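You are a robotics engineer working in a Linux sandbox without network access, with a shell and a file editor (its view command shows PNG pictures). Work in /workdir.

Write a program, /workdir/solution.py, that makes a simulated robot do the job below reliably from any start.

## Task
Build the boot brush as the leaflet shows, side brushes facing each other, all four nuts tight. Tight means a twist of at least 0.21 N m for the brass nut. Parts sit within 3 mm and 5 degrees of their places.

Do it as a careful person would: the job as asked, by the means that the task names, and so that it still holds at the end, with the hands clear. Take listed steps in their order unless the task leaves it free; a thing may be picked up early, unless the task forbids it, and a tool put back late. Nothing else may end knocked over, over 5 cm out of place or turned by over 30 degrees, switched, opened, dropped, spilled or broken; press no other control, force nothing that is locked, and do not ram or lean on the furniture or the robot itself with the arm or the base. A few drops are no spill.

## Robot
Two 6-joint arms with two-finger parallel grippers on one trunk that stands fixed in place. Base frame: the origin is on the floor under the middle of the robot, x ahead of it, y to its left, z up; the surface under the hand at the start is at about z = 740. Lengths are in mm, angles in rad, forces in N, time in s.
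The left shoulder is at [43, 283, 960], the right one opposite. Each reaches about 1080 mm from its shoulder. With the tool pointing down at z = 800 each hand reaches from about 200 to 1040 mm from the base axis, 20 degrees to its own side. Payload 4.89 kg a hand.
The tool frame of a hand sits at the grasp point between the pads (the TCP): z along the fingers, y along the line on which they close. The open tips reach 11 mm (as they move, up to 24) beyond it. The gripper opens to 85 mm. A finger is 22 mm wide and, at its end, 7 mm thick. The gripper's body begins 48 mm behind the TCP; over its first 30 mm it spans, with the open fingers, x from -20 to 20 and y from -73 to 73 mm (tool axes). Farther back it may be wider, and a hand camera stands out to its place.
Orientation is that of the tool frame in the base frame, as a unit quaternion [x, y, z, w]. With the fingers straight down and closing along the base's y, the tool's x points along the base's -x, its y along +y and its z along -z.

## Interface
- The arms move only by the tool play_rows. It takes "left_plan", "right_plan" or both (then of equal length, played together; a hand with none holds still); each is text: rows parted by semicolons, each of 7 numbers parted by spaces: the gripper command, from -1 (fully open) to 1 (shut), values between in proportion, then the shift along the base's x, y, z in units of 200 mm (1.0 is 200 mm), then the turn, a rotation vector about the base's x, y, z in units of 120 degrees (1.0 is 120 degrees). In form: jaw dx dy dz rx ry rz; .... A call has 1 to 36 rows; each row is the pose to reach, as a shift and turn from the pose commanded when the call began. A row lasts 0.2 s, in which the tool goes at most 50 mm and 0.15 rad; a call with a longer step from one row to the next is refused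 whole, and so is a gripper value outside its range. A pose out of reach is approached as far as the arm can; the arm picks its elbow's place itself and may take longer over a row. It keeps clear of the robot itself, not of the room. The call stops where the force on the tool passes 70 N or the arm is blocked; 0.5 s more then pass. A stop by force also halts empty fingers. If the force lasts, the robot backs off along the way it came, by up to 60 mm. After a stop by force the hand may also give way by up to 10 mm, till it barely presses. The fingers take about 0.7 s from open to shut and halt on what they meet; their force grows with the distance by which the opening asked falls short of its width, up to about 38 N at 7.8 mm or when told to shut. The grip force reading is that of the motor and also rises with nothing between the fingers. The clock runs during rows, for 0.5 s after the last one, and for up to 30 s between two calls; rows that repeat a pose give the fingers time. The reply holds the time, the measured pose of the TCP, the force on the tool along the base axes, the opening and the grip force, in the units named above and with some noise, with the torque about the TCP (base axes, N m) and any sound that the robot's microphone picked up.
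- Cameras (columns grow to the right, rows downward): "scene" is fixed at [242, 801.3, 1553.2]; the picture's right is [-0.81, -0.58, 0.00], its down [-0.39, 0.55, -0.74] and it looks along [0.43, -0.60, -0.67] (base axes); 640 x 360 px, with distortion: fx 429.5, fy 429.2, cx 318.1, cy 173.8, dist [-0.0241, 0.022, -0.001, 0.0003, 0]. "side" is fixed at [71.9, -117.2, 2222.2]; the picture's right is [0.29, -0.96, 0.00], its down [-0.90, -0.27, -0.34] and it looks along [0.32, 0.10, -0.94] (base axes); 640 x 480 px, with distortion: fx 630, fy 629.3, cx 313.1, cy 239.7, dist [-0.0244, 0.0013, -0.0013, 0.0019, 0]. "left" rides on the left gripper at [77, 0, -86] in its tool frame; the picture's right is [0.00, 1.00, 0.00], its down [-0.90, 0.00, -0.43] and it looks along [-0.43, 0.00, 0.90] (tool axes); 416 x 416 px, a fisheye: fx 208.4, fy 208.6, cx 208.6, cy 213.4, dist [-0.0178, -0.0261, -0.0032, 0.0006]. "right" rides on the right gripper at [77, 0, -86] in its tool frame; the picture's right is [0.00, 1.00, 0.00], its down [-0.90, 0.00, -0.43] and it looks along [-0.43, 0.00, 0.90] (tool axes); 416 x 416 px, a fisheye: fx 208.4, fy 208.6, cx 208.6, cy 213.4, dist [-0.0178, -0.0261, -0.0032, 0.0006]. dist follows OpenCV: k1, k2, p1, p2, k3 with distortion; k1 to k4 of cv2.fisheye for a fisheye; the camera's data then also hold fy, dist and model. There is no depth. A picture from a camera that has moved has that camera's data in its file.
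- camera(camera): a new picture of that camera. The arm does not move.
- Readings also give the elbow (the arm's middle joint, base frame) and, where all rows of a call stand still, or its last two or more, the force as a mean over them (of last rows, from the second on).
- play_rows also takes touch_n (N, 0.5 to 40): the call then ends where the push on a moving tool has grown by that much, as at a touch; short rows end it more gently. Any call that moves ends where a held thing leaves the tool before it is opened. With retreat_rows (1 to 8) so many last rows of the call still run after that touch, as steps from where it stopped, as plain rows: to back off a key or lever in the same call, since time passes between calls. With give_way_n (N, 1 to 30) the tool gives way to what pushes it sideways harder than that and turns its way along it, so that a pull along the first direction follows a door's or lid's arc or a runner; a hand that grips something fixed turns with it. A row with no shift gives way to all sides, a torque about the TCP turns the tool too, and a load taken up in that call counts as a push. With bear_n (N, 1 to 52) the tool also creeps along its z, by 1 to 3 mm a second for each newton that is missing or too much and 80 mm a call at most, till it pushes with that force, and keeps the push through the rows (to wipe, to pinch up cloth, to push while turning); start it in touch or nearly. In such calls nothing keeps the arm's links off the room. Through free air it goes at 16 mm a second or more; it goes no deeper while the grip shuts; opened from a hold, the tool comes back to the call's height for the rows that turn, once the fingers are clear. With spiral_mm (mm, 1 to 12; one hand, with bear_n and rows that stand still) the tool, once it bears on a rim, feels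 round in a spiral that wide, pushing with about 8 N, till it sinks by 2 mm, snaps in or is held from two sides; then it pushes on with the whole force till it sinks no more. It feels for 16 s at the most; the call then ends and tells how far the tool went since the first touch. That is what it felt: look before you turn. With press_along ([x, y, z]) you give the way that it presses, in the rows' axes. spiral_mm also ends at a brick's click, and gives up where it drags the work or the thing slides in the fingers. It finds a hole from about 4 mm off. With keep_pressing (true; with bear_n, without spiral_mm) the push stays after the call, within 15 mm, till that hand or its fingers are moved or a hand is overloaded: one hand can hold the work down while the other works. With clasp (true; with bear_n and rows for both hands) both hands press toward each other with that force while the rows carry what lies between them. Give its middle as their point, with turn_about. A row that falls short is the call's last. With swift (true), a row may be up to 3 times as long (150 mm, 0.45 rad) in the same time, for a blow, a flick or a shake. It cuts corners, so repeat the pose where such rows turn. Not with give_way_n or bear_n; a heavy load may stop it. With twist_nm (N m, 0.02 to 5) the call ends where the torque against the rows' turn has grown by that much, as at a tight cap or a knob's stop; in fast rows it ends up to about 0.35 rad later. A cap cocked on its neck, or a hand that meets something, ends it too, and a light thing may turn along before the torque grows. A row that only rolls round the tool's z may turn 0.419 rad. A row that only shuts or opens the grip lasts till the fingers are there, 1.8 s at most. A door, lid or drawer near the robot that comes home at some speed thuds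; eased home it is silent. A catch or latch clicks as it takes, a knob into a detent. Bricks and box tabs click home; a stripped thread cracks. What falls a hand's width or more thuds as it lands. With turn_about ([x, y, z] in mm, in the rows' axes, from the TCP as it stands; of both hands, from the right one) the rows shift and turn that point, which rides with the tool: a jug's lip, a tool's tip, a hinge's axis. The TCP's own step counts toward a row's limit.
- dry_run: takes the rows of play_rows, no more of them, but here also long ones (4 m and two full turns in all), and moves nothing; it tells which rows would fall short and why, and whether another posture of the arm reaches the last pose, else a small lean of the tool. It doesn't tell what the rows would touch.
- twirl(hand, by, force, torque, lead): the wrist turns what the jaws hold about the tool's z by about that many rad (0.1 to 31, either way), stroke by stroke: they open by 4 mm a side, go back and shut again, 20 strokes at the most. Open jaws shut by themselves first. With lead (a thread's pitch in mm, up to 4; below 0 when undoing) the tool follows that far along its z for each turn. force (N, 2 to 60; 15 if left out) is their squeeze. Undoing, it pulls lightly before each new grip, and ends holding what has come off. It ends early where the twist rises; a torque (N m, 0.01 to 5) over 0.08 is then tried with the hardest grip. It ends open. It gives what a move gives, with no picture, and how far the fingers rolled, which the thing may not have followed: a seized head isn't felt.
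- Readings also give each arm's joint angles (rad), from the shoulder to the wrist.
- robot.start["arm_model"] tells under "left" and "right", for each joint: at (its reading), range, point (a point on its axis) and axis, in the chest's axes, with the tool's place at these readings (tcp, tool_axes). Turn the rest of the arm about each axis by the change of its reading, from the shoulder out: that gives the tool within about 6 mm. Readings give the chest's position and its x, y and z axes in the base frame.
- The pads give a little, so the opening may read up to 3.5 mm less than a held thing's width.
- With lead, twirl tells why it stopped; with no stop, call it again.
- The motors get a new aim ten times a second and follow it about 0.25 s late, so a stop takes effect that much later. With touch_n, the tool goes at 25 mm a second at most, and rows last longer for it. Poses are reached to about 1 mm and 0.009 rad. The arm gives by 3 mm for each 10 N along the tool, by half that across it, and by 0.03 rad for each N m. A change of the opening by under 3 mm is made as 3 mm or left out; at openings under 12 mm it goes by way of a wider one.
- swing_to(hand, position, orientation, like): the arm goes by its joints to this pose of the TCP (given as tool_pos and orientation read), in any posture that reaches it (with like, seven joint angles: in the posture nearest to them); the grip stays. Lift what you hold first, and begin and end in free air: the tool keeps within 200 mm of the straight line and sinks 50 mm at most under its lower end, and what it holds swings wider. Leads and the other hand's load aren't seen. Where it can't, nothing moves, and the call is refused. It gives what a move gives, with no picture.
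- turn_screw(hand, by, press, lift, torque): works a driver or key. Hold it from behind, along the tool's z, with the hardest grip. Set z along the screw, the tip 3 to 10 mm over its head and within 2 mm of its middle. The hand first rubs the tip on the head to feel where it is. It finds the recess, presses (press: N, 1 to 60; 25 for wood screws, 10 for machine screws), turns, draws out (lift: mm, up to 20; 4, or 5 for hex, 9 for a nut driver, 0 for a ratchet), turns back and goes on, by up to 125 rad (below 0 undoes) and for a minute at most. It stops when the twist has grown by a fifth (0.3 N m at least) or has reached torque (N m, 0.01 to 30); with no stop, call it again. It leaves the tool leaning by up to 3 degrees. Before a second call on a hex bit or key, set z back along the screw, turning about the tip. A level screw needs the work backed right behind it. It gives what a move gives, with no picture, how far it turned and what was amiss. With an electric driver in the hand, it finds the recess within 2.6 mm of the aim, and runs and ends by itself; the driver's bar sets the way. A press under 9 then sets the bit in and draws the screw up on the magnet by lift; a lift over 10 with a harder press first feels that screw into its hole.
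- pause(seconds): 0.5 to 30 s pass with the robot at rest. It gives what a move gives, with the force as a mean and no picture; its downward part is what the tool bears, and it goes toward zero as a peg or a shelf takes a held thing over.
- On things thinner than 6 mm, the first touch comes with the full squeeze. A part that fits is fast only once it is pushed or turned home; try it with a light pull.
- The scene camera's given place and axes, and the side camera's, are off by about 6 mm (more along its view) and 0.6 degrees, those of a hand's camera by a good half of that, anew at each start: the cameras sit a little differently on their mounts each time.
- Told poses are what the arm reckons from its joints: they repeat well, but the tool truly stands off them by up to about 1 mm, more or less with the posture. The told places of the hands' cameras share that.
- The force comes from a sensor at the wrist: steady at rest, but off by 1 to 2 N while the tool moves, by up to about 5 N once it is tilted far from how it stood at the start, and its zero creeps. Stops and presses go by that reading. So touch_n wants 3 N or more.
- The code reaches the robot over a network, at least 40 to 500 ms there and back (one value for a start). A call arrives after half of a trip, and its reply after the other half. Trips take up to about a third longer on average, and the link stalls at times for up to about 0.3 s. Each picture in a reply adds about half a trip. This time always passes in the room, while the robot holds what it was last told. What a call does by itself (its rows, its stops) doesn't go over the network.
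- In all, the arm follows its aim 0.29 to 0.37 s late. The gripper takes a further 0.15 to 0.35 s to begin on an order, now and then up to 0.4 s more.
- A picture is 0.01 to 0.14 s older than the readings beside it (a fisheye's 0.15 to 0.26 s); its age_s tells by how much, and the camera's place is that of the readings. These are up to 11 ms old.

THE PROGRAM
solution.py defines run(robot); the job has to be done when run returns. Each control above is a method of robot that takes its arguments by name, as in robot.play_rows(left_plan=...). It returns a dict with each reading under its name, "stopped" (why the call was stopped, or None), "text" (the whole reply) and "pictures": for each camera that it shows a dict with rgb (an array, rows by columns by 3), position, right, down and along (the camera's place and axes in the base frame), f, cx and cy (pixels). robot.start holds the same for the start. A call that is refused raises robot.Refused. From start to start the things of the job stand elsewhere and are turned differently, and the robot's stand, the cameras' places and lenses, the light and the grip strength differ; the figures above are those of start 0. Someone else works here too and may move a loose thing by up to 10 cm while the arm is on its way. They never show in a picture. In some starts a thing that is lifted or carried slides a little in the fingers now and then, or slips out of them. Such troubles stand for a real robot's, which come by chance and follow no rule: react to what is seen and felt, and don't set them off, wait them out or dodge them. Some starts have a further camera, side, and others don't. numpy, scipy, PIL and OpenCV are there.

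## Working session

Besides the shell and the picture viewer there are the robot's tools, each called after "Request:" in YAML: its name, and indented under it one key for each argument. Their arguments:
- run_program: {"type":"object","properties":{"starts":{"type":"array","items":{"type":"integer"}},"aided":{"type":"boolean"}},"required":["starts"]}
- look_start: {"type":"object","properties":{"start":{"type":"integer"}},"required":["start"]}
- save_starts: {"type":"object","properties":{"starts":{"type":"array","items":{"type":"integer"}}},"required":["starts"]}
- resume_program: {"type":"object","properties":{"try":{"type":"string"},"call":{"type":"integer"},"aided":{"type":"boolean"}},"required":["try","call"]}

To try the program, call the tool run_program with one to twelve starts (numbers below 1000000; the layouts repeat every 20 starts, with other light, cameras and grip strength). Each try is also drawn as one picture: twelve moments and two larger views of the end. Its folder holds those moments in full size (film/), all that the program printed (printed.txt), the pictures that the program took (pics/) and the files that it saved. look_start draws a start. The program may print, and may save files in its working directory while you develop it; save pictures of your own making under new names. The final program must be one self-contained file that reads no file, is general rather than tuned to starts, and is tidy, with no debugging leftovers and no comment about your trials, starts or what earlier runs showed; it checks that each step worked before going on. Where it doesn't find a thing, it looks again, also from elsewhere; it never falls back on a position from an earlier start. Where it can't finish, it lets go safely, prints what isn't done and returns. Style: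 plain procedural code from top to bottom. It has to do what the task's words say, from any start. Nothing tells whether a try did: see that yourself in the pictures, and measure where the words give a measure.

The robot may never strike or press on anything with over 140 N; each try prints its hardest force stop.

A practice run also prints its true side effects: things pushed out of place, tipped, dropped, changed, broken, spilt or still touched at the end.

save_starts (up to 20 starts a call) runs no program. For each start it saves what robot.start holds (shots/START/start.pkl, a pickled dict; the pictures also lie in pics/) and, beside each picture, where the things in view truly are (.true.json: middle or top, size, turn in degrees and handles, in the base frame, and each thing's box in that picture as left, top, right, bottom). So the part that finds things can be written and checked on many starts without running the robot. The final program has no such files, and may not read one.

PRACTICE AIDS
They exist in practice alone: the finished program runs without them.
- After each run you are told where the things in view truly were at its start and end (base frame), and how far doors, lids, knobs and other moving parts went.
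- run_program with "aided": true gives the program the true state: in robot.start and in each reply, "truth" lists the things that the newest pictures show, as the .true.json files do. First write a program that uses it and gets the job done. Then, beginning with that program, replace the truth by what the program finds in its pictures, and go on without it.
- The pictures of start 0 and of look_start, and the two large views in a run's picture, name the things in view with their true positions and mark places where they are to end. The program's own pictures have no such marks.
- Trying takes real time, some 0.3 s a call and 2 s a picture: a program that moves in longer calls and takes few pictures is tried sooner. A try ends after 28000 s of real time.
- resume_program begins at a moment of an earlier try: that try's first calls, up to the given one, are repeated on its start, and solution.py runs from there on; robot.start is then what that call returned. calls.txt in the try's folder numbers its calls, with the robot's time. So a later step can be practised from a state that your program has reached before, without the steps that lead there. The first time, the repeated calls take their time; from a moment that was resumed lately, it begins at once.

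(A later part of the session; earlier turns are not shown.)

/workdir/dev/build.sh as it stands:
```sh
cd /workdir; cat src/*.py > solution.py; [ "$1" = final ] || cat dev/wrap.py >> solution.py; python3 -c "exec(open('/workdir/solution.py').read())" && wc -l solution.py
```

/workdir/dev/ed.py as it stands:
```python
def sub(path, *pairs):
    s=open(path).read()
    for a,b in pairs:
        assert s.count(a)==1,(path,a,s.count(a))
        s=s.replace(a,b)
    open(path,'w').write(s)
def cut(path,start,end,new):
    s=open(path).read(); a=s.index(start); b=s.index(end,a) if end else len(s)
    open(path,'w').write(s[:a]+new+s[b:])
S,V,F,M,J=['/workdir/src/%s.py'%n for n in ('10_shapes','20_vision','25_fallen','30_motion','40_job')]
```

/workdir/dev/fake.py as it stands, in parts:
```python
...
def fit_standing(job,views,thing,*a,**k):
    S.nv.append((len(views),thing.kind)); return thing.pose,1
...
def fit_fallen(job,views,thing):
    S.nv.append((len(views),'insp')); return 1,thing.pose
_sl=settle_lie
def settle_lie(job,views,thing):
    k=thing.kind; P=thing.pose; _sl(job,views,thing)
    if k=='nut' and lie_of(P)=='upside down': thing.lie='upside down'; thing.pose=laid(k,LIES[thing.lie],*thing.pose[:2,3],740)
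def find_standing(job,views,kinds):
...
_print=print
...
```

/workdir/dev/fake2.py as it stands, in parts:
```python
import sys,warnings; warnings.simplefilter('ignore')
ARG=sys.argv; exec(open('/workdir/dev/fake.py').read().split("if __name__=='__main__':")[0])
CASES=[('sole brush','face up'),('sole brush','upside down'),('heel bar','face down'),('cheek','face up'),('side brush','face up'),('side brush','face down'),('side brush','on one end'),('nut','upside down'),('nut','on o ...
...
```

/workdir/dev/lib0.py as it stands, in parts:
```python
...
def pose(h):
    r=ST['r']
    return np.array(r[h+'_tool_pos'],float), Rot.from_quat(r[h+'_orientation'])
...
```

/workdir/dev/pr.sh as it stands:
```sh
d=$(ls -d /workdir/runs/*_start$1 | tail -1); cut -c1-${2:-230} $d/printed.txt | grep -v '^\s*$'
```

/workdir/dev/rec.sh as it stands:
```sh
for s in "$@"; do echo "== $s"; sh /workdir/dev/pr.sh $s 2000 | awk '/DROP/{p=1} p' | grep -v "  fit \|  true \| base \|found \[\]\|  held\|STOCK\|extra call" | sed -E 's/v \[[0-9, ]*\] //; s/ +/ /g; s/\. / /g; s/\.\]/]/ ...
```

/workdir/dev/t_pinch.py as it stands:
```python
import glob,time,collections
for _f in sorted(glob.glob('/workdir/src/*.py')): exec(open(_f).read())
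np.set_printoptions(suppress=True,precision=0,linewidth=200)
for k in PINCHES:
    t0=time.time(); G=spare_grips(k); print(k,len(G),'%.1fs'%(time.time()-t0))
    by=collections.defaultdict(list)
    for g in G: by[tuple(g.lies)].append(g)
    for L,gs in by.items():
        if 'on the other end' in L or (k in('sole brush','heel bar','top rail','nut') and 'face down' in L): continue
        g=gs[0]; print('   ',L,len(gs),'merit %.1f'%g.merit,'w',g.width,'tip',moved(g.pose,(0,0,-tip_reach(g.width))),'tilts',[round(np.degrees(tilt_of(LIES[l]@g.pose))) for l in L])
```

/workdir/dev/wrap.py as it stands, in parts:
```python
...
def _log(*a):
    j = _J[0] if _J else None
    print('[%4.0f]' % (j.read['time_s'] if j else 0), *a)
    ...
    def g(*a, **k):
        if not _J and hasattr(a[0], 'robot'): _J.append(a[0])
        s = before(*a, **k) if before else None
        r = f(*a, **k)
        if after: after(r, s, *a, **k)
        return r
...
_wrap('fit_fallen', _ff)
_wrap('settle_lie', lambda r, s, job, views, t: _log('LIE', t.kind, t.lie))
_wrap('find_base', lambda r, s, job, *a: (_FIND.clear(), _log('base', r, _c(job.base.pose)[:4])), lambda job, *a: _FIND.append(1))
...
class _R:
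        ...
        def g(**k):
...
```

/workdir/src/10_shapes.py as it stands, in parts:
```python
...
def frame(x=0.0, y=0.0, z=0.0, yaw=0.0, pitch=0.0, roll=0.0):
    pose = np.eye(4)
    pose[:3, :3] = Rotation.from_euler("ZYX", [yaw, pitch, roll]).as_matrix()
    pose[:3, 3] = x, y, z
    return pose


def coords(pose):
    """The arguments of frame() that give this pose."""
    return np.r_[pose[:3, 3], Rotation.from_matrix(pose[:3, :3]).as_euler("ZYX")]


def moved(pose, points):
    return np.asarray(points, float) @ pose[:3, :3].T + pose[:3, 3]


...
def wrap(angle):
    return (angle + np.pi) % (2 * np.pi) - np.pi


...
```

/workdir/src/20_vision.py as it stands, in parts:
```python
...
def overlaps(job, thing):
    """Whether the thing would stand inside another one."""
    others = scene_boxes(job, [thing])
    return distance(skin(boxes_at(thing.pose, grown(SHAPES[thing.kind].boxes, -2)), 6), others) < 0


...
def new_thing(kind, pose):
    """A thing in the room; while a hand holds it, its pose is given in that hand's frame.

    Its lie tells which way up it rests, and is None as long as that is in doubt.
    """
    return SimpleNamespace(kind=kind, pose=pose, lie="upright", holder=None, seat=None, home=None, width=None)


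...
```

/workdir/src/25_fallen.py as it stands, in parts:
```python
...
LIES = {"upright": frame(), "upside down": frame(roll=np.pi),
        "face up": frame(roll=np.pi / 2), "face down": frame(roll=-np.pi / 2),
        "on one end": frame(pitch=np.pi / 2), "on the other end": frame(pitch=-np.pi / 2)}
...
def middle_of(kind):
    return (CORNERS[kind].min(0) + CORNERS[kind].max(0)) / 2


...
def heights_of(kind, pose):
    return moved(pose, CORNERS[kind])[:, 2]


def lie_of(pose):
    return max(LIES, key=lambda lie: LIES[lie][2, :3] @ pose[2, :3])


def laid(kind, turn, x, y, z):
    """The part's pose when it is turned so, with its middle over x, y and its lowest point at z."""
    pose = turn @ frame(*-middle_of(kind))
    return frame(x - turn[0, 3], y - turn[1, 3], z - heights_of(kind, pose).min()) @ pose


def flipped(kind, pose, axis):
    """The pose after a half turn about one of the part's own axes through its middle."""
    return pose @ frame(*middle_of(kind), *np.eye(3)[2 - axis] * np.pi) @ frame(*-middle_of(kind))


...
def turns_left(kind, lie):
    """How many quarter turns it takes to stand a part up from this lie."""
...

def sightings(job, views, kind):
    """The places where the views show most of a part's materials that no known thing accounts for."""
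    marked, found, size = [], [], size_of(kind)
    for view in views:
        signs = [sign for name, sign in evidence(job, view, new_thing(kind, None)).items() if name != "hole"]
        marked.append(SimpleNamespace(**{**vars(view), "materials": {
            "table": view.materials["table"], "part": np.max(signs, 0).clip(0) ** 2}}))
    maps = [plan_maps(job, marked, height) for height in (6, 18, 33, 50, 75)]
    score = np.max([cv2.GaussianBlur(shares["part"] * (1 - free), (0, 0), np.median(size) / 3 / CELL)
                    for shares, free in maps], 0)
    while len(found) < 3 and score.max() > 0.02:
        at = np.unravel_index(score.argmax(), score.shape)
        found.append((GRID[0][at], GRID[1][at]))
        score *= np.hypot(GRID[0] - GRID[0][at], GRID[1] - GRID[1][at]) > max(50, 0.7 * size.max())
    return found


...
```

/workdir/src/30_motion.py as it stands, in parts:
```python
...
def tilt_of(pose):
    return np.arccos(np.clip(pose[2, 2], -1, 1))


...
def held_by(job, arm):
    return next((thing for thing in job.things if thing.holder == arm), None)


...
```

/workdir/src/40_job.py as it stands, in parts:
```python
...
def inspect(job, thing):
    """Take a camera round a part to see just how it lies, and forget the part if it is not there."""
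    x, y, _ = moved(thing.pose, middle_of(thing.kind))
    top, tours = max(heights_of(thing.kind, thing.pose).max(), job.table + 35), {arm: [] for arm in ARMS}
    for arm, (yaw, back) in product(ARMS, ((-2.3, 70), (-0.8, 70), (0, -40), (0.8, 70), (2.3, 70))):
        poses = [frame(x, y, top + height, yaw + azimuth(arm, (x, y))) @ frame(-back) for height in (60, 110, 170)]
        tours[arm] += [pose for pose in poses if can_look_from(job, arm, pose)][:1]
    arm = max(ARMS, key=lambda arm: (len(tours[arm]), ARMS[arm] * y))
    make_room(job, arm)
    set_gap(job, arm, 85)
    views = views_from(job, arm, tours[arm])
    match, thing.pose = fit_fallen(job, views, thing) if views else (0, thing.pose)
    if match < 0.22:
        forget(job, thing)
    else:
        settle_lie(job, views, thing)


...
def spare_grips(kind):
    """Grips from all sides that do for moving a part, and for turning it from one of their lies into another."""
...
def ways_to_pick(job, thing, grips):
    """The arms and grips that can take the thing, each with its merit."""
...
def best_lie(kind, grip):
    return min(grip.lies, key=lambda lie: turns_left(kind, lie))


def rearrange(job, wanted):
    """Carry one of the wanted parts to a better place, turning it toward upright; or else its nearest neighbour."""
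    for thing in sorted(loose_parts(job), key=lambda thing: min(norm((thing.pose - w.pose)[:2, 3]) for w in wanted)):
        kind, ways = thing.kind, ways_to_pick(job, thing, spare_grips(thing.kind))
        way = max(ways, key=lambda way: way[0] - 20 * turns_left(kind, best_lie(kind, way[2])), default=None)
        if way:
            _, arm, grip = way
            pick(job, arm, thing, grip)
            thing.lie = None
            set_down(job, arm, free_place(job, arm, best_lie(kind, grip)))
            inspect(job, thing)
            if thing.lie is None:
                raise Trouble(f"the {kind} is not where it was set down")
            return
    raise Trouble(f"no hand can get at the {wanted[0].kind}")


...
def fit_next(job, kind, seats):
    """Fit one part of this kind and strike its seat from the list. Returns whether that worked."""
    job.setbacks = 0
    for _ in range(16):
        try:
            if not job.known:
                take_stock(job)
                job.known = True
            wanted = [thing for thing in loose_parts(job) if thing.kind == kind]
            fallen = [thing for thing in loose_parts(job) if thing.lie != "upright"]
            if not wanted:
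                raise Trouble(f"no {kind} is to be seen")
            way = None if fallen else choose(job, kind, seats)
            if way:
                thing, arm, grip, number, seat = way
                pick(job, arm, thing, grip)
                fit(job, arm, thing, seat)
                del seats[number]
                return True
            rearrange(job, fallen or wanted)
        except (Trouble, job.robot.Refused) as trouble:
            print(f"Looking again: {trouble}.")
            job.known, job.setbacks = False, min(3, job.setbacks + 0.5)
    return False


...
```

```bash
cd /workdir && export OMP_NUM_THREADS=1 && cat > dev/x5.py <<'E'
import sys
src=open('/workdir/dev/fake2.py').read()
pre,post=src.split("for s in eval(ARG[2]):")
exec(pre)
_fp=free_place
def free_place(job,arm,lie):
    t=held_by(job,arm); p=_fp(job,arm,lie); kind=t.kind
    onward=[g for g in spare_grips(kind) if lie in g.lies and best_lie(kind,g)!=lie]
    W=list(ways_to_pick(job,new_thing(kind,p),onward))
    _print('  place',kind,lie,arm,p[:2,3].round(),'onward',len(onward),'ways',len(W),[ (round(w[0],1),w[1],round(w[2].merit,1),round(np.degrees(tilt_of(p@w[2].pose)))) for w in sorted(W,key=lambda w:-w[0])[:3]])
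    return p
_pk=pick
def pick(job,arm,t,g):
    _print('pick',t.kind,t.lie,arm,t.pose[:2,3].round(),g.lies,round(g.merit,1)); _pk(job,arm,t,g)
exec("for s in eval(ARG[2]):"+post)
E
(timeout 500 python3 dev/x5.py 1 "[1]" > dev/o1.txt 2>&1 & timeout 500 python3 dev/x5.py 1 "[15]" > dev/o2.txt 2>&1; wait); grep -A1 "pick nut upside" dev/o1.txt | cut -c1-200; grep -A1 "pick side brush face up" dev/o2.txt | cut -c1-200;  python3 dev/t_pinch.py
```

```text
pick nut upside down right [ 511. -381.] ['upside down'] 3.5
  place nut upside down right [780. -25.] onward 4 ways 1 [(np.float64(0.8), 'right', np.float64(-3.0), 53)]
pick nut upside down right [780. -25.] ['upside down'] 3.5
  place nut upside down right [780. -25.] onward 4 ways 1 [(np.float64(0.8), 'right', np.float64(-3.0), 53)]
pick nut upside down right [780. -25.] ['upside down'] 3.5
  place nut upside down right [780. -25.] onward 4 ways 1 [(np.float64(0.8), 'right', np.float64(-3.0), 53)]
pick nut upside down right [780. -25.] ['upside down'] 3.5
  place nut upside down right [780. -25.] onward 4 ways 1 [(np.float64(0.8), 'right', np.float64(-3.0), 53)]
pick nut upside down right [780. -25.] ['upside down'] 3.5
  place nut upside down right [780. -25.] onward 4 ways 1 [(np.float64(0.8), 'right', np.float64(-3.0), 53)]
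pick side brush face up right [ 668. -121.] ['face up'] 4.4
  place side brush face up right [ 704. -110.] onward 32 ways 2 [(np.float64(-4.9), 'right', np.float64(-5.0), 37), (np.float64(-6.3), 'right', np.float64(-5.0), 37)]
pick side brush face up right [ 704. -110.] ['face up'] 4.4
  place side brush face up right [ 704. -110.] onward 32 ways 2 [(np.float64(-4.9), 'right', np.float64(-5.0), 37), (np.float64(-6.3), 'right', np.float64(-5.0), 37)]
pick side brush face up right [ 704. -110.] ['face up'] 4.4
  place side brush face up right [ 704. -110.] onward 32 ways 2 [(np.float64(-4.9), 'right', np.float64(-5.0), 37), (np.float64(-6.3), 'right', np.float64(-5.0), 37)]
pick side brush face up right [ 704. -110.] ['face up'] 4.4
  place side brush face up right [ 704. -110.] onward 32 ways 2 [(np.float64(-4.9), 'right', np.float64(-5.0), 37), (np.float64(-6.3), 'right', np.float64(-5.0), 37)]
pick side brush face up right [ 704. -110.] ['face up'] 4.4
  place side brush face up right [ 704. -110.] onward 32 ways 2 [(np.float64(-4.9), 'right', np.float64(-5.0), 37), (np.float64(-6.3), 'right', np.float64(-5.0), 37)]
sole brush 848 1.0s
    ('face up',) 54 merit 5.0 w 40.0 tip [ -0. -15.  20.] tilts [0]
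    ('upright',) 54 merit 4.9 w 34.6 tip [0. 0. 4.] tilts [0]
    ('upside down',) 54 merit 4.9 w 34.6 tip [-0.  0. 36.] tilts [0]
    ('on one end',) 112 merit 2.6 w 40.0 tip [-14.  -5.  20.] tilts [0]
    ('face up', 'on one end') 50 merit -0.6 w 40.0 tip [-8.  7. 20.] tilts [45, 45]
    ('upright', 'on one end') 52 merit -0.7 w 34.6 tip [-8.  0. 30.] tilts [45, 45]
    ('upside down', 'on one end') 52 merit -0.7 w 34.6 tip [-8.  0. 10.] tilts [45, 45]
heel bar 696 0.7s
    ('upright',) 54 merit 4.9 w 16.0 tip [0. 0. 2.] tilts [0]
    ('upside down',) 54 merit 4.9 w 16.0 tip [-0.  0. 30.] tilts [0]
    ('face up',) 50 merit 4.6 w 33.0 tip [-0. -5. 16.] tilts [0]
    ('on one end',) 92 merit 1.8 w 33.0 tip [-23.  -0.  16.] tilts [0]
    ('upright', 'on one end') 46 merit -1.1 w 16.0 tip [-14.   0.  22.] tilts [37, 53]
    ('upside down', 'on one end') 46 merit -1.1 w 16.0 tip [-14.   0.  11.] tilts [37, 53]
    ('face up', 'on one end') 30 merit -3.4 w 33.0 tip [-17.   1.  16.] tilts [37, 53]
cheek 1274 11.7s
    ('upside down',) 154 merit 2.4 w 32.0 tip [-0.  0. 36.] tilts [0]
    ('upright',) 158 merit 2.3 w 15.0 tip [ 0. -8. 68.] tilts [0]
    ('on one end',) 112 merit 0.9 w 32.0 tip [-34.   0.  53.] tilts [0]
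    ('face up',) 76 merit 0.7 w 40.0 tip [-50.   1.  61.] tilts [0]
    ('upright', 'on one end') 135 merit -2.7 w 15.0 tip [16. -9. 94.] tilts [45, 45]
    ('upside down', 'on one end') 142 merit -3.0 w 32.0 tip [50.  0. 20.] tilts [45, 45]
    ('upside down', 'face up') 36 merit -4.7 w 40.0 tip [-50.   7.  69.] tilts [53, 37]
    ('upright', 'face up') 72 merit -5.3 w 40.0 tip [50.  9. 68.] tilts [45, 45]
side brush 1104 2.3s
    ('upright',) 120 merit 4.7 w 44.0 tip [ 0. 16. 18.] tilts [0]
    ('upside down',) 120 merit 4.7 w 44.0 tip [-0. 16. 40.] tilts [0]
    ('on one end',) 102 merit 4.6 w 44.0 tip [12. 16. 30.] tilts [0]
    ('face up',) 100 merit 4.4 w 51.0 tip [-0.  8. 30.] tilts [0]
    ('face down',) 50 merit 1.4 w 72.0 tip [ 0. 21. 28.] tilts [22]
    ('face up', 'on one end') 59 merit 0.8 w 51.0 tip [ 4. 15. 30.] tilts [45, 45]
    ('upright', 'on one end') 66 merit 0.7 w 44.0 tip [ 1. 16. 29.] tilts [45, 45]
    ('upside down', 'on one end') 66 merit 0.7 w 44.0 tip [ 1. 16. 30.] tilts [45, 45]
    ('upright', 'face down') 48 merit 0.3 w 72.0 tip [ 0. 10. 23.] tilts [45, 45]
    ('upside down', 'face down') 48 merit 0.3 w 72.0 tip [ 0. 10. 36.] tilts [45, 45]
    ('upside down', 'face up') 16 merit -4.7 w 72.0 tip [ 0.  4. 27.] tilts [45, 45]
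    ('upright', 'face up') 16 merit -4.7 w 72.0 tip [ 0.  4. 32.] tilts [45, 45]
top rail 604 0.7s
    ('face up',) 54 merit 4.9 w 8.0 tip [ -0. -13.   4.] tilts [0]
    ('upright',) 42 merit 1.7 w 32.0 tip [0. 0. 2.] tilts [0]
    ('upside down',) 42 merit 1.7 w 32.0 tip [-0.  0.  6.] tilts [0]
    ('on one end',) 80 merit 0.9 w 8.0 tip [-34.  -0.   4.] tilts [0]
    ('face up', 'on one end') 44 merit -2.0 w 8.0 tip [-29.   5.   4.] tilts [45, 45]
    ('upside down', 'on one end') 19 merit -7.4 w 32.0 tip [-23.   0.  -2.] tilts [45, 45]
    ('upright', 'on one end') 19 merit -7.4 w 32.0 tip [-23.   0.  10.] tilts [45, 45]
nut 784 1.5s
    ('upright',) 328 merit 4.8 w 30.0 tip [0. 0. 2.] tilts [0]
    ('on one end',) 58 merit 4.8 w 30.0 tip [12.  0.  9.] tilts [0]
    ('face up',) 58 merit 4.8 w 30.0 tip [ -0. -12.   9.] tilts [0]
    ('upside down',) 176 merit 3.5 w 30.0 tip [-0.  0. 12.] tilts [0]
    ('upright', 'on one end') 11 merit -0.4 w 30.0 tip [ 4. -0. 10.] tilts [45, 45]
    ('upright', 'face up') 11 merit -0.4 w 30.0 tip [-0. -4. 10.] tilts [45, 45]
    ('upside down', 'face up') 1 merit -3.0 w 30.0 tip [-0. -6.  2.] tilts [53, 37]
    ('upside down', 'on one end') 1 merit -3.0 w 30.0 tip [6. 0. 2.] tilts [53, 37]
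```

```bash
cd /workdir && export OMP_NUM_THREADS=1 && python3 - <<'E'
exec(open('dev/ed.py').read())
cut(F,'def settle_lie(','def sightings(','''def settle_lie(job, views, thing, pose):
    """Name the way in which a part lies in this pose, and square it up with the table unless it is propped on something."""
    kind, before = thing.kind, thing.pose
    if kind == "nut":
        pose = pose @ frame(yaw=np.arctan2(pose[2, 1], pose[2, 0]))
    if lie_of(pose) == "upside down" and not turns_left(kind, "upside down"):
        pose = flipped(kind, pose, 1)
    lie, (x, y, _) = lie_of(pose), moved(pose, middle_of(kind))
    thing.lie, thing.pose = lie, laid(kind, frame(yaw=coords(pose @ inv(LIES[lie]))[3]) @ LIES[lie], x, y, job.table)
    if LIES[lie][2, :3] @ pose[2, :3] < 0.99 or heights_of(kind, pose).min() > job.table + 4 or overlaps(job, thing):
        thing.lie, thing.pose = "propped", pose
    elif kind == "nut" and "end" not in lie:
        thing.pose = frame(x, y, job.table)
        wheel_lower_by = job.table - fit_standing(job, views, thing, spread=(3, 3, 4, 0.01))[0][2, 3]
        thing.lie = "upside down" if wheel_lower_by > 2.8 else "upright"
        thing.pose = laid(kind, frame(yaw=np.arctan2(before[1, 0], before[0, 0])) @ LIES[thing.lie], x, y, job.table)


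''')
sub(J,('''    match, thing.pose = fit_fallen(job, views, thing) if views else (0, thing.pose)
''','''    match, pose = fit_fallen(job, views, thing) if views else (0, None)
'''),('settle_lie(job, views, thing)','settle_lie(job, views, thing, pose)'),
('''        way = max(ways, key=lambda way: way[0] - 20 * turns_left(kind, best_lie(kind, way[2])), default=None)
''','''        way = max(ways, default=None,
                  key=lambda way: way[0] - (30 - 8 * job.setbacks) * turns_left(kind, best_lie(kind, way[2])))
'''),
('''            rearrange(job, fallen or wanted)
''','''            rearrange(job, fallen or wanted)
            job.setbacks = 0
'''))
sub('dev/wrap.py',("lambda r, s, job, views, t: _log('LIE'","lambda r, s, job, views, t, p: _log('LIE'"))
sub('dev/fake.py',('''def settle_lie(job,views,thing):
    k=thing.kind; P=thing.pose; _sl(job,views,thing)
    if k=='nut' and lie_of(P)=='upside down': thing.lie='upside down'; thing.pose=laid(k,LIES[thing.lie],*thing.pose[:2,3],740)''','''def settle_lie(job,views,thing,P):
    k=thing.kind; _sl(job,views,thing,P)
    if k=='nut' and lie_of(P)=='upside down': thing.lie='upside down'; thing.pose=P'''))
E
grep -n "settle_lie" dev/*.py | grep -v v1_ | cut -c1-120
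(timeout 550 python3 dev/fake2.py 1 "[1,2,15,12]" > dev/o1.txt 2>&1 & timeout 550 python3 dev/fake2.py 1 "[7,8,9,18,19]" > dev/o2.txt 2>&1; wait); cat dev/o1.txt dev/o2.txt | cut -c1-400
```

```text
dev/fake.py:36:_sl=settle_lie
dev/fake.py:37:def settle_lie(job,views,thing,P):
dev/wrap.py:61:_wrap('settle_lie', lambda r, s, job, views, t, p: _log('LIE', t.kind, t.lie))
1 ["nut/upside down: ['nut>upside down', 'nut>end', 'nut>upright']", "nut/on one end: ['nut>end', 'nut>upright']"] max 16s [] 4
2 ["sole brush/face up: ['sole>face up', 'sole>end', 'sole>upright']", "side brush/face up: ['side>face up', 'side>upright']", "nut/upside down: ['nut>upside down', 'nut>face down', 'nut>upright']", "nut/on one end: ['nut>upright', 'sole>upright', 'nut>end', 'nut>upright']"] max 17s [] 3
15 ["cheek/face up: ['chee>face up', '[ 802. -356.  808.] [-30.  37.  -0.] st782 wt-0.4 -> [ 535. -298.  863.] [ 60. -53.   0.] st261 wt1.5', 'no clear way for the right hand[ 745. -264.]', 'chee>face up']"] max 9s [] 4
12 ["side brush/face up: ['side>face up', 'side>upside down']", "nut/upside down: ['nut>upside down', 'nut>face down', 'nut>upright']"] max 13s [] 4
7 ["heel bar/face down: ['heel>face down', 'heel>end', 'heel>upright']", "side brush/face up: ['side>face up', 'side>upright']"] max 15s [] 4
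8 ["sole brush/upside down: ['heel>upright', 'sole>end', 'sole>upright']", "side brush/face up: ['side>face up', 'side>upside down']", "side brush/face down: ['side>face down', 'side>upright']", "nut/on one end: ['nut>end', 'nut>upright']"] max 13s [] 5
9 ["heel bar/face down: ['heel>face down', 'heel>end', 'heel>upright']", "nut/on one end: ['nut>end', 'nut>upright']"] max 10s [] 3
18 ["nut/upside down: ['nut>end', 'nut>end', 'nut>upright']"] max 13s [] 4
19 ["heel bar/face down: ['heel>face down', 'heel>end', 'heel>upright']", "nut/upside down: ['nut>upside down', 'nut>face down', 'nut>upright']"] max 14s [] 3
```

```bash
cd /workdir && sh dev/build.sh && cat dev/h_rec.py >> solution.py
```

```text
1715 solution.py
```

Request:
run_program:
  starts: [26,27,28,29,30,31]
  aided: true

```text
start 26: the program ran to its end; ended at 1465 s after 707 calls; force stops 0; side effects: none; picture: runs/020_start26/film.png
truly, at the start (base frame, mm): boot brush base middle [470.0, 105.0, 817.0], turned -89.0 degrees; sole brush middle [296.0, 178.0, 760.0], turned -148.0 degrees; sole brush middle [462.0, 364.0, 760.0], turned 120.0 degrees; sole brush middle [355.0, 317.0, 760.0], turned -121.0 degrees; heel bar middle [717.0, 404.0, 757.0], turned -57.0 degrees; wooden cheek middle [624.0, -276.0, 792.0], turned 27.0 degrees; side brush middle [587.0, -86.0, 769.0], turned -53.0 degrees; top rail middle [478.0, -393.0, 744.0], turned -79.0 degrees; wooden cheek middle [536.0, 517.0, 792.0], turned -28.0 degrees; side brush middle [397.0, -187.0, 769.0], turned -144.0 degrees; top rail middle [654.0, 241.0, 744.0], turned 17.0 degrees; brass nut middle [498.0, -290.0, 747.0], turned 143.0 degrees; brass nut middle [505.0, -182.0, 747.0], turned -53.0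 degrees; brass nut middle [397.0, -103.0, 747.0], turned 94.0 degrees; brass nut middle [655.0, -2.0, 747.0], turned 116.0 degrees; boot brush leaflet middle [814.0, 94.0, 873.0], turned -92.0 degrees
truly, at the end (base frame, mm): boot brush base middle [470.0, 105.0, 817.0], turned -89.0 degrees; sole brush middle [296.0, 178.0, 760.0], turned -148.0 degrees; sole brush middle [462.0, 364.0, 760.0], turned 120.0 degrees; sole brush middle [305.0, 328.0, 760.0], turned -118.0 degrees; heel bar middle [431.0, 599.0, 757.0], turned -30.0 degrees; wooden cheek middle [624.0, -276.0, 792.0], turned 27.0 degrees; side brush middle [805.0, -250.0, 769.0], turned 90.0 degrees; top rail middle [477.0, -391.0, 744.0], turned -77.0 degrees; wooden cheek middle [730.0, 450.0, 792.0], turned 0.0 degrees; side brush middle [397.0, -187.0, 769.0], turned -144.0 degrees; top rail middle [654.0, 241.0, 744.0], turned 17.0 degrees; brass nut middle [479.0, -275.0, 747.0], turned 57.0 degrees; brass nut middle [505.0, -182.0, 747.0], turned -53.0 degrees; brass nut middle [397.0, -103.0, 747.0], turned 94.0 degrees; brass nut middle [655.0, -2.0, 747.0], turned 116.0 degrees; boot brush leaflet middle [814.0, 94.0, 873.0], turned -92.0 degrees

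start 27: the program ran to its end; ended at 1679 s after 816 calls; force stops 0; side effects: none; picture: runs/020_start27/film.png
truly, at the start (base frame, mm): boot brush base middle [525.0, -70.0, 817.0], turned -90.0 degrees; sole brush middle [683.0, 305.0, 760.0], turned 76.0 degrees; sole brush middle [494.0, 127.0, 760.0], turned -131.0 degrees; sole brush middle [604.0, 146.0, 760.0], turned -67.0 degrees; heel bar middle [732.0, 186.0, 757.0], turned 11.0 degrees; wooden cheek middle [610.0, -371.0, 792.0], turned 84.0 degrees; side brush middle [676.0, -287.0, 769.0], turned -67.0 degrees; top rail middle [662.0, -519.0, 744.0], turned -164.0 degrees; wooden cheek middle [359.0, 117.0, 792.0], turned -163.0 degrees; side brush middle [499.0, -560.0, 769.0], turned 119.0 degrees; top rail middle [559.0, 415.0, 744.0], turned -53.0 degrees; brass nut middle [444.0, -234.0, 747.0], turned -67.0 degrees; brass nut middle [360.0, -348.0, 747.0], turned 173.0 degrees; brass nut middle [662.0, -86.0, 747.0], turned 114.0 degrees; brass nut middle [482.0, -398.0, 747.0], turned 92.0 degrees; boot brush leaflet middle [872.0, -112.0, 873.0], turned -92.0 degrees
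truly, at the end (base frame, mm): boot brush base middle [525.0, -70.0, 817.0], turned -90.0 degrees; sole brush middle [683.0, 305.0, 760.0], turned 76.0 degrees; sole brush middle [455.0, -300.0, 760.0], turned -30.0 degrees; sole brush middle [604.0, 146.0, 760.0], turned -67.0 degrees; heel bar middle [530.0, 275.0, 757.0], turned -30.0 degrees; wooden cheek middle [610.0, -371.0, 792.0], turned 84.0 degrees; side brush middle [676.0, -287.0, 769.0], turned -67.0 degrees; top rail middle [662.0, -519.0, 744.0], turned -164.0 degrees; wooden cheek middle [382.0, 180.0, 756.0], turned 52.0 degrees; side brush middle [454.0, -600.0, 769.0], turned 120.0 degrees; top rail middle [559.0, 415.0, 744.0], turned -53.0 degrees; brass nut middle [856.0, -476.0, 747.0], turned -41.0 degrees; brass nut middle [360.0, -348.0, 747.0], turned 173.0 degrees; brass nut middle [662.0, -86.0, 747.0], turned 114.0 degrees; brass nut middle [482.0, -398.0, 747.0], turned 92.0 degrees

start 28: the program ran to its end; ended at 2145 s after 957 calls; force stops 0; side effects: none; picture: runs/020_start28/film.png
truly, at the start (base frame, mm): boot brush base middle [682.0, 106.0, 817.0], turned 91.0 degrees; sole brush middle [499.0, 146.0, 760.0], turned -11.0 degrees; sole brush middle [639.0, 422.0, 760.0], turned -169.0 degrees; sole brush middle [747.0, 315.0, 760.0], turned -98.0 degrees; heel bar middle [792.0, 448.0, 757.0], turned -27.0 degrees; wooden cheek middle [765.0, -124.0, 792.0], turned 27.0 degrees; side brush middle [655.0, -97.0, 769.0], turned -165.0 degrees; top rail middle [794.0, -310.0, 744.0], turned -149.0 degrees; wooden cheek middle [709.0, 581.0, 792.0], turned -158.0 degrees; side brush middle [560.0, -187.0, 769.0], turned 2.0 degrees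; top rail middle [489.0, 490.0, 744.0], turned 67.0 degrees; brass nut middle [668.0, -193.0, 747.0], turned 25.0 degrees; brass nut middle [475.0, -54.0, 747.0], turned 63.0 degrees; brass nut middle [476.0, -339.0, 747.0], turned 52.0 degrees; brass nut middle [538.0, -10.0, 747.0], turned 165.0 degrees; boot brush leaflet middle [952.0, 48.0, 873.0], turned -96.0 degrees
truly, at the end (base frame, mm): boot brush base middle [682.0, 106.0, 817.0], turned 91.0 degrees; sole brush middle [462.0, 67.0, 760.0], turned -7.0 degrees; sole brush middle [639.0, 422.0, 760.0], turned -169.0 degrees; sole brush middle [747.0, 315.0, 760.0], turned -98.0 degrees; heel bar middle [505.0, 174.0, 757.0], turned -60.0 degrees; wooden cheek middle [730.0, -100.0, 792.0], turned 90.0 degrees; side brush middle [604.0, -423.0, 769.0], turned -178.0 degrees; top rail middle [794.0, -310.0, 744.0], turned -149.0 degrees; wooden cheek middle [709.0, 581.0, 792.0], turned -158.0 degrees; side brush middle [549.0, -197.0, 769.0], turned 17.0 degrees; top rail middle [489.0, 490.0, 744.0], turned 67.0 degrees; brass nut middle [668.0, -194.0, 747.0], turned 24.0 degrees; brass nut middle [475.0, -54.0, 747.0], turned 63.0 degrees; brass nut middle [476.0, -339.0, 747.0], turned 52.0 degrees; brass nut middle [505.0, 300.0, 747.0], turned 61.0 degrees; boot brush leaflet middle [1014.0, 54.0, 873.0], turned -90.0 degrees

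start 29: the program ran to its end; ended at 953 s after 479 calls; force stops 0; side effects: none; picture: runs/020_start29/film.png
truly, at the start (base frame, mm): boot brush base middle [575.0, 30.0, 817.0], turned -90.0 degrees; sole brush middle [501.0, 403.0, 760.0], turned 179.0 degrees; sole brush middle [719.0, 522.0, 760.0], turned 14.0 degrees; sole brush middle [594.0, 263.0, 760.0], turned -74.0 degrees; heel bar middle [732.0, 251.0, 757.0], turned -121.0 degrees; wooden cheek middle [655.0, -250.0, 792.0], turned 83.0 degrees; side brush middle [651.0, -178.0, 769.0], turned 85.0 degrees; top rail middle [464.0, -213.0, 744.0], turned -145.0 degrees; wooden cheek middle [663.0, 393.0, 792.0], turned 104.0 degrees; side brush middle [515.0, -411.0, 769.0], turned 158.0 degrees; top rail middle [452.0, 237.0, 744.0], turned 140.0 degrees; brass nut middle [722.0, 2.0, 747.0], turned 143.0 degrees; brass nut middle [739.0, -111.0, 747.0], turned 33.0 degrees; brass nut middle [592.0, -313.0, 747.0], turned -112.0 degrees; brass nut middle [390.0, -7.0, 747.0], turned 41.0 degrees
truly, at the end (base frame, mm): boot brush base middle [575.0, 30.0, 817.0], turned -90.0 degrees; sole brush middle [501.0, 403.0, 760.0], turned 179.0 degrees; sole brush middle [717.0, 563.0, 760.0], turned -36.0 degrees; sole brush middle [594.0, 263.0, 760.0], turned -74.0 degrees; heel bar middle [531.0, 575.0, 757.0], turned -150.0 degrees; wooden cheek middle [655.0, -250.0, 792.0], turned 83.0 degrees; side brush middle [651.0, -178.0, 769.0], turned 85.0 degrees; top rail middle [464.0, -213.0, 744.0], turned -145.0 degrees; wooden cheek middle [880.0, 299.0, 792.0], turned 0.0 degrees; side brush middle [855.0, -400.0, 769.0], turned 0.0 degrees; top rail middle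 [452.0, 237.0, 744.0], turned 140.0 degrees; brass nut middle [722.0, 2.0, 747.0], turned 143.0 degrees; brass nut middle [739.0, -111.0, 747.0], turned 33.0 degrees; brass nut middle [592.0, -313.0, 747.0], turned -112.0 degrees; brass nut middle [432.0, -13.0, 747.0], turned -11.0 degrees; boot brush leaflet middle [899.0, -59.0, 873.0], turned -97.0 degrees

start 30: the program ran to its end; ended at 1110 s after 503 calls; force stops 0; side effects: boot nut on the floor; picture: runs/020_start30/film.png
truly, at the start (base frame, mm): boot brush base middle [524.0, -25.0, 817.0], turned -90.0 degrees; sole brush middle [340.0, 159.0, 760.0], turned 77.0 degrees; sole brush middle [353.0, 25.0, 760.0], turned -129.0 degrees; sole brush middle [660.0, 182.0, 760.0], turned -103.0 degrees; heel bar middle [696.0, 308.0, 757.0], turned -134.0 degrees; wooden cheek middle [688.0, -143.0, 792.0], turned 3.0 degrees; side brush middle [589.0, -270.0, 769.0], turned 34.0 degrees; top rail middle [538.0, -440.0, 744.0], turned 129.0 degrees; wooden cheek middle [493.0, 260.0, 792.0], turned -124.0 degrees; side brush middle [662.0, -402.0, 769.0], turned -74.0 degrees; top rail middle [400.0, 440.0, 744.0], turned 14.0 degrees; brass nut middle [333.0, -179.0, 747.0], turned 36.0 degrees; brass nut middle [430.0, -392.0, 747.0], turned 167.0 degrees; brass nut middle [463.0, -286.0, 747.0], turned 6.0 degrees; brass nut middle [744.0, -278.0, 747.0], turned 80.0 degrees; boot brush leaflet middle [843.0, 4.0, 873.0], turned -91.0 degrees
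truly, at the end (base frame, mm): boot brush base middle [524.0, -25.0, 817.0], turned -90.0 degrees; sole brush middle [340.0, 159.0, 760.0], turned 77.0 degrees; sole brush middle [855.0, -374.0, 760.0], turned 60.0 degrees; sole brush middle [660.0, 182.0, 760.0], turned -103.0 degrees; heel bar middle [630.0, 374.0, 757.0], turned -60.0 degrees; wooden cheek middle [688.0, -143.0, 792.0], turned 3.0 degrees; side brush middle [589.0, -270.0, 769.0], turned 34.0 degrees; top rail middle [538.0, -440.0, 744.0], turned 129.0 degrees; wooden cheek middle [493.0, 260.0, 792.0], turned -124.0 degrees; side brush middle [725.0, -542.0, 769.0], turned 178.0 degrees; top rail middle [400.0, 440.0, 744.0], turned 14.0 degrees; brass nut middle [294.0, 111.0, 7.0], turned 76.0 degrees; brass nut middle [430.0, -392.0, 747.0], turned 167.0 degrees; brass nut middle [463.0, -286.0, 747.0], turned 6.0 degrees; brass nut middle [744.0, -278.0, 747.0], turned 80.0 degrees

start 31: the program ran to its end; ended at 1518 s after 782 calls; force stops 0; side effects: none; picture: runs/020_start31/film.png
truly, at the start (base frame, mm): boot brush base middle [567.0, 63.0, 817.0], turned -4.0 degrees; sole brush middle [474.0, 413.0, 760.0], turned -70.0 degrees; sole brush middle [441.0, 233.0, 760.0], turned -161.0 degrees; sole brush middle [635.0, 241.0, 760.0], turned 17.0 degrees; heel bar middle [590.0, 459.0, 757.0], turned -22.0 degrees; wooden cheek middle [550.0, -209.0, 792.0], turned 48.0 degrees; side brush middle [442.0, -327.0, 769.0], turned 108.0 degrees; top rail middle [709.0, -361.0, 744.0], turned -118.0 degrees; wooden cheek middle [743.0, 410.0, 792.0], turned -38.0 degrees; side brush middle [670.0, -147.0, 769.0], turned -125.0 degrees; top rail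 middle [494.0, 553.0, 744.0], turned -100.0 degrees; brass nut middle [347.0, 102.0, 747.0], turned -150.0 degrees; brass nut middle [408.0, -146.0, 747.0], turned -53.0 degrees; brass nut middle [364.0, 38.0, 747.0], turned 40.0 degrees; brass nut middle [517.0, -80.0, 747.0], turned -164.0 degrees; boot brush leaflet middle [837.0, 14.0, 873.0], turned -91.0 degrees
truly, at the end (base frame, mm): boot brush base middle [567.0, 63.0, 817.0], turned -4.0 degrees; sole brush middle [458.0, 395.0, 760.0], turned -41.0 degrees; sole brush middle [441.0, 233.0, 760.0], turned -161.0 degrees; sole brush middle [635.0, 241.0, 760.0], turned 17.0 degrees; heel bar middle [682.0, 549.0, 757.0], turned -30.0 degrees; wooden cheek middle [555.0, -226.0, 792.0], turned 0.0 degrees; side brush middle [430.0, -299.0, 769.0], turned 59.0 degrees; top rail middle [709.0, -361.0, 744.0], turned -118.0 degrees; wooden cheek middle [743.0, 410.0, 792.0], turned -38.0 degrees; side brush middle [670.0, -147.0, 769.0], turned -125.0 degrees; top rail middle [494.0, 553.0, 744.0], turned -100.0 degrees; brass nut middle [347.0, 102.0, 747.0], turned -150.0 degrees; brass nut middle [405.0, -125.0, 747.0], turned -89.0 degrees; brass nut middle [364.0, 38.0, 747.0], turned 40.0 degrees; brass nut middle [517.0, -80.0, 747.0], turned -164.0 degrees; boot brush leaflet middle [837.0, 14.0, 873.0], turned -91.0 degrees
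```

```bash
cd /workdir; for s in 26 27 28 29 30 31; do echo "== $s"; grep -h "DROP\|RESULT\|Looking\|STOP\|LIE\|SET DOWN\|Error" runs/020_start$s/printed.txt | sed -E 's/ +/ /g; s/ brush//g; s/upside down/UD/g; s/on (one|the other) end/end/; s/; the commanded.*//; s/^\[ ?[0-9]+\] //' | cut -c1-150 | tr '\n' '|'; echo; done
```

```text
== 26
DROP side|LIE side face up|SET DOWN side UD [ 805. -234.]|LIE side upright|RESULT side True [('side', 180)]|DROP nut|LIE nut UD|SET DOWN nut face up [ 461. -522.]|LIE nut end|STOP call 233 [0.1, 0.4, 0.5] [-0.2, 0.9, 0.3] stopped in row 6 (right hand): the held thing left the tool|Looking again: the nut slipped out of the right hand|LIE nut UD|SET DOWN nut UD [ 605. -100.]|LIE nut UD|SET DOWN nut face down [ 461. -522.]|LIE nut end|STOP call 334 [0.4, 0.3, 0.4] [0.1, 1.2, 0.4] stopped in row 9 (right hand): the held thing left the tool|Looking again: the nut slipped out of the right hand|LIE nut UD|SET DOWN nut end [ 461. -522.]|LIE nut end|SET DOWN nut upright [ 480. -275.]|LIE nut upright|RESULT nut True [('side', 180)]|DROP heel bar|LIE heel bar face down|SET DOWN heel bar end [ 619. -108.]|LIE heel bar end|SET DOWN heel bar upright [430. 600.]|LIE heel bar upright|RESULT heel bar True [('side', 180)]|DROP sole|LIE sole upright|RESULT sole True [('side', 180)]|DROP cheek|LIE cheek face up|SET DOWN cheek upright [730. 450.]|LIE cheek upright|RESULT cheek True [('side', 180)]|
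== 27
DROP heel bar|LIE heel bar face up|SET DOWN heel bar face up [430. 292.]|LIE heel bar face up|SET DOWN heel bar end [530. 292.]|LIE heel bar end|SET DOWN heel bar upright [430. 275.]|LIE heel bar upright|RESULT heel bar True []|DROP nut|LIE nut UD|SET DOWN nut face up [ 405. -257.]|LIE nut end|SET DOWN nut upright [ 855. -475.]|LIE nut upright|RESULT nut True []|Looking again (harness): the sole is not where it was|LIE sole upright|RESULT sole True []|DROP side|LIE side face down|SET DOWN side UD [ 447. -586.]|LIE side upright|RESULT side True []|DROP cheek|LIE cheek propped|SET DOWN heel bar upright [530. 275.]|LIE heel bar upright|Looking again: the fingers did not close on the cheek|LIE cheek face down|SET DOWN sole upright [ 455. -300.]|LIE sole upright|SET DOWN heel bar upright [530. 275.]|LIE heel bar upright|SET DOWN heel bar upright [530. 275.]|LIE heel bar upright|SET DOWN heel bar upright [530. 275.]|LIE heel bar upright|SET DOWN heel bar upright [530. 275.]|LIE heel bar upright|SET DOWN heel bar upright [530. 275.]|LIE heel bar upright|RESULT cheek False [('wooden cheek', 90)]|
== 28
Looking again (harness): the sole is not where it was|LIE sole upright|RESULT sole True []|DROP nut|LIE nut UD|SET DOWN nut UD [505. 300.]|LIE nut UD|SET DOWN nut end [498. 300.]|LIE nut end|SET DOWN nut upright [505. 300.]|LIE nut upright|RESULT nut True []|DROP heel bar|LIE heel bar face up|SET DOWN heel bar face up [880. 466.]|LIE heel bar face up|SET DOWN heel bar end [488. 175.]|LIE heel bar end|SET DOWN heel bar upright [505. 175.]|LIE heel bar upright|RESULT heel bar True []|DROP side|LIE side propped|LIE nut upright|SET DOWN side UD [ 589. -425.]|LIE side upright|RESULT side True [('side', 180)]|DROP cheek|LIE cheek face up|LIE cheek face up|LIE cheek face up|Looking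 again: the right hand did not get through: out of reach|Looking again: the right hand did not get through: out of reach|SET DOWN cheek face up [ 789. -104.]|LIE cheek face up|LIE cheek face up|LIE cheek face up|Looking again: the right hand did not get through: out of reach|Looking again: the right hand did not get through: out of reach|SET DOWN cheek face up [ 785. -104.]|LIE cheek face up|LIE cheek face up|LIE cheek face up|SET DOWN cheek face up [779. -80.]|LIE cheek face up|SET DOWN cheek upright [ 730. -100.]|LIE cheek upright|RESULT cheek False [('side', 180)]|
== 29
DROP heel bar|LIE heel bar face up|SET DOWN heel bar end [780. 258.]|LIE heel bar end|SET DOWN heel bar upright [530. 575.]|LIE heel bar upright|RESULT heel bar True []|Looking again (harness): the sole is not where it was|LIE sole upright|RESULT sole True []|DROP nut|LIE nut upright|RESULT nut True []|DROP side|LIE side face up|SET DOWN side upright [ 871. -400.]|LIE side upright|RESULT side True []|DROP cheek|LIE cheek face up|LIE sole upright|SET DOWN cheek upright [880. 300.]|LIE cheek upright|RESULT cheek True []|
== 30
DROP heel bar|LIE heel bar face up|Looking again: the fingers did not close on the heel bar|LIE heel bar face up|SET DOWN heel bar end [855. 408.]|LIE heel bar end|SET DOWN heel bar upright [630. 375.]|LIE heel bar upright|RESULT heel bar True []|DROP sole|LIE sole face down|SET DOWN sole end [ 395. -242.]|LIE sole end|SET DOWN sole upright [ 855. -375.]|LIE sole upright|RESULT sole True []|DROP side|LIE side upright|RESULT side True [('side', 180)]|DROP nut|RESULT nut False [('side', 180)]|
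== 31
DROP nut|LIE nut UD|SET DOWN nut UD [ 405. -125.]|LIE nut UD|SET DOWN nut face up [ 399. -128.]|LIE nut end|SET DOWN nut upright [ 405. -125.]|LIE nut upright|RESULT nut True []|DROP sole|LIE sole upright|RESULT sole True []|DROP side|LIE side propped|Looking again: the fingers met something on their way down to the side|LIE side propped|Looking again: the fingers met something on their way down to the side|LIE side propped|Looking again: the fingers met something on their way down to the side|LIE side propped|Looking again: the fingers met something on their way down to the side|LIE side propped|SET DOWN side UD [ 438. -286.]|LIE side upright|RESULT side True [('side', 180)]|DROP heel bar|LIE heel bar face up|LIE sole upright|SET DOWN heel bar face up [738. 586.]|LIE heel bar face up|SET DOWN heel bar end [716. 608.]|LIE heel bar end|SET DOWN heel bar upright [680. 550.]|LIE heel bar upright|RESULT heel bar True [('side', 180)]|DROP cheek|LIE cheek face up|SET DOWN cheek upright [ 555. -225.]|LIE cheek upright|RESULT cheek True [('side', 180)]|
```

```bash
cd /workdir && W=190 sh dev/rec.sh 26 | sed -n '/DROP nut/,/RESULT nut/p' | head -50; echo; W=190 sh dev/rec.sh 28 | sed -n '/DROP cheek/,/RESULT cheek/p' | head -40
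```

```text
[ 320] DROP nut
[ 366] fallen nut m 1.28 [ 512 -249 747] upright lean 0 z 0 true [ 0 0 -0] tilt 180
[ 366] fallen nut m 0.24 [ 790 -112 755] face up lean 0 z 0 true [-135 110 -8] tilt 0
[ 366] fallen nut m 0.08 [804 298 755] face up lean 0 z 0 true [-149 -300 -8] tilt 0
[ 394] fallen nut m 1.21 [ 513 -249 747] UD lean 0 z 0 true [ 0 0 -0] tilt 180
[ 394] LIE nut UD
[ 394] PICK right nut UD [ 513 -249] grip [ 0 13 -12] w 30.0 tilt 53 merit -3.0
[ 440] lower set_down left 5.6 calls 2
[ 443] SET DOWN nut face up [ 461 -522]
[ 459] fallen nut m 0.95 [ 455 -525 755] face up lean 0 z 0 true [0 0 0] tilt 90
[ 459] LIE nut end
[ 459] PICK right nut end [ 461 -521] grip [12 0 9] w 30.0 tilt 0 merit 4.8
[ 472] STOP call 233 [0.1, 0.4, 0.5] [-0.2, 0.9, 0.3] stopped in row 6 (right hand): the held thing left the tool
[ 477] Looking again: the nut slipped out of the right hand
[ 520] fallen nut m 1.23 [ 505 -418 747] UD lean 0 z 0 true [ 0 1 -0] tilt 180
[ 520] fallen nut m 0.23 [ 791 -112 755] face up lean 0 z 0 true [-136 110 -8] tilt 0
[ 520] fallen nut m 0.08 [805 298 755] face up lean 0 z 0 true [-150 -300 -8] tilt 0
[ 548] fallen nut m 1.12 [ 505 -418 747] UD lean 0 z 0 true [ 0 1 -0] tilt 180
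[ 548] LIE nut UD
[ 548] PICK right nut UD [ 505 -418] grip [ -6 6 -12] w 30.0 tilt 0 merit 0.8
[ 578] lower set_down left 5.5 calls 2
[ 581] SET DOWN nut UD [ 605 -100]
[ 607] fallen nut m 1.22 [606 -99 747] UD lean 0 z 0 true [ 0 -0 -0] tilt 180
[ 607] LIE nut UD
[ 607] PICK right nut UD [606 -99] grip [ -0 -13 -12] w 30.0 tilt 53 merit -3.0
[ 653] lower set_down left 4.9 calls 2
[ 656] SET DOWN nut face down [ 461 -522]
[ 671] fallen nut m 0.93 [ 457 -529 755] face up lean 0 z 0 true [0 0 0] tilt 90
[ 671] LIE nut end
[ 671] PICK right nut end [ 463 -526] grip [12 -0 9] w 30.0 tilt 0 merit 4.8
[ 694] STOP call 334 [0.4, 0.3, 0.4] [0.1, 1.2, 0.4] stopped in row 9 (right hand): the held thing left the tool
[ 696] Looking again: the nut slipped out of the right hand
[ 740] fallen nut m 1.25 [ 509 -487 747] UD lean 0 z 0 true [ 1 1 -0] tilt 180
[ 740] fallen nut m 0.23 [ 791 -110 755] face up lean 0 z 0 true [-136 108 -8] tilt 0
[ 740] fallen nut m 0.08 [803 297 755] face up lean 0 z 0 true [-148 -299 -8] tilt 0
[ 769] fallen nut m 1.21 [ 510 -487 747] UD lean 0 z 0 true [ 0 1 -0] tilt 180
[ 769] LIE nut UD
[ 769] PICK right nut UD [ 510 -487] grip [ 13 -0 -12] w 30.0 tilt 53 merit -3.0
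[ 815] lower set_down left 5.1 calls 2
[ 819] SET DOWN nut end [ 461 -522]
[ 834] fallen nut m 0.94 [ 455 -525 755] face up lean 0 z 0 true [-0 0 0] tilt 90
[ 834] LIE nut end
[ 834] PICK right nut end [ 461 -522] grip [15 0 26] w 30.0 tilt 37 merit -1.0
[ 875] lower set_down left 4.9 calls 2
[ 878] SET DOWN nut upright [ 480 -275]
[ 900] fallen nut m 1.28 [ 480 -275 747] upright lean 0 z 0 true [-1 0 -0] tilt 0
[ 900] LIE nut upright
[ 900] RESULT nut True [('side', 180)]

[1154] DROP cheek
[1205] lost leaflet upright [862.65 63.1 ]
[1205] fallen cheek m 1.96 [ 842 -105 756] face up lean 0 z 0 true [-1 -1 -0] tilt 90
[1205] fallen cheek m 1.89 [ 864 -105 756] face down lean 0 z 0 true [-23 -1 -0] tilt 90
[1205] fallen cheek m 1.04 [914 150 839] upright lean 34 z 25 true [ -73 -256 -83] tilt 90
[1242] fallen cheek m 1.98 [ 841 -106 756] face up lean 0 z 0 true [-0 -0 -0] tilt 90
[1242] LIE cheek face up
[1287] lost cheek face up [ 788.79 -101.71]
[1287] fallen cheek m 2.04 [ 842 -106 756] face down lean 0 z 0 true [-1 0 -0] tilt 90
[1287] fallen cheek m 1.88 [ 864 -106 756] face up lean 0 z 0 true [-23 -0 -0] tilt 90
[1287] fallen cheek m 1.50 [922 159 830] UD lean 33 z 26 true [ -81 -265 -74] tilt 90
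[1323] fallen cheek m 1.98 [ 841 -106 756] face up lean 0 z 0 true [-0 0 -0] tilt 90
[1323] LIE cheek face up
[1372] lost cheek face up [ 788.79 -101.71]
[1372] fallen cheek m 2.01 [ 842 -106 756] face up lean 0 z 0 true [-1 -0 -0] tilt 90
[1372] fallen cheek m 1.97 [ 858 -106 756] face down lean 0 z 0 true [-17 -0 -0] tilt 90
[1372] fallen cheek m 1.52 [917 168 836] UD lean 37 z 33 true [ -76 -274 -80] tilt 90
[1409] fallen cheek m 1.98 [ 842 -106 756] face up lean 0 z 0 true [-1 0 -0] tilt 90
[1409] LIE cheek face up
[1409] PICK right cheek face up [ 789 -104] grip [-50 26 57] w 40.0 tilt 22 merit -1.7
[1449] Looking again: the right hand did not get through: out of reach
[1452] Looking again: the right hand did not get through: out of reach
[1461] lower set_down left 14.0 calls 2
[1465] SET DOWN cheek face up [ 789 -104]
[1514] lost cheek None [ 785.59 -103.03]
[1514] fallen cheek m 1.93 [ 839 -106 756] face up lean 0 z 0 true [-1 -0 -0] tilt 90
[1514] fallen cheek m 1.46 [ 877 -103 756] face down lean 0 z 0 true [-39 -3 -0] tilt 90
[1514] fallen cheek m 1.54 [ 839 -106 756] face up lean 0 z 0 true [-1 0 -0] tilt 90
[1548] fallen cheek m 1.98 [ 838 -106 756] face up lean 0 z 0 true [ 0 0 -0] tilt 90
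[1548] LIE cheek face up
[1592] lost cheek face up [ 785.22 -101.47]
[1592] fallen cheek m 2.00 [ 838 -106 756] face up lean 0 z 0 true [-0 -0 -0] tilt 90
[1592] fallen cheek m 1.72 [863 -91 788] face up lean 11 z 15 true [-25 -15 -32] tilt 90
[1592] fallen cheek m 1.15 [924 50 833] upright lean 34 z 39 true [ -86 -156 -77] tilt 90
[1627] fallen cheek m 1.98 [ 838 -106 756] face up lean 0 z 0 true [ 0 0 -0] tilt 90
[1627] LIE cheek face up
[1676] lost cheek face up [ 785.22 -101.34]
[1676] fallen cheek m 1.98 [ 838 -106 756] face up lean 0 z 0 true [-0 0 -0] tilt 90
[1676] fallen cheek m 1.93 [ 840 -106 756] face up lean 0 z 0 true [-2 -0 -0] tilt 90
[1676] fallen cheek m 1.15 [924 50 833] upright lean 34 z 39 true [ -86 -156 -77] tilt 90
```

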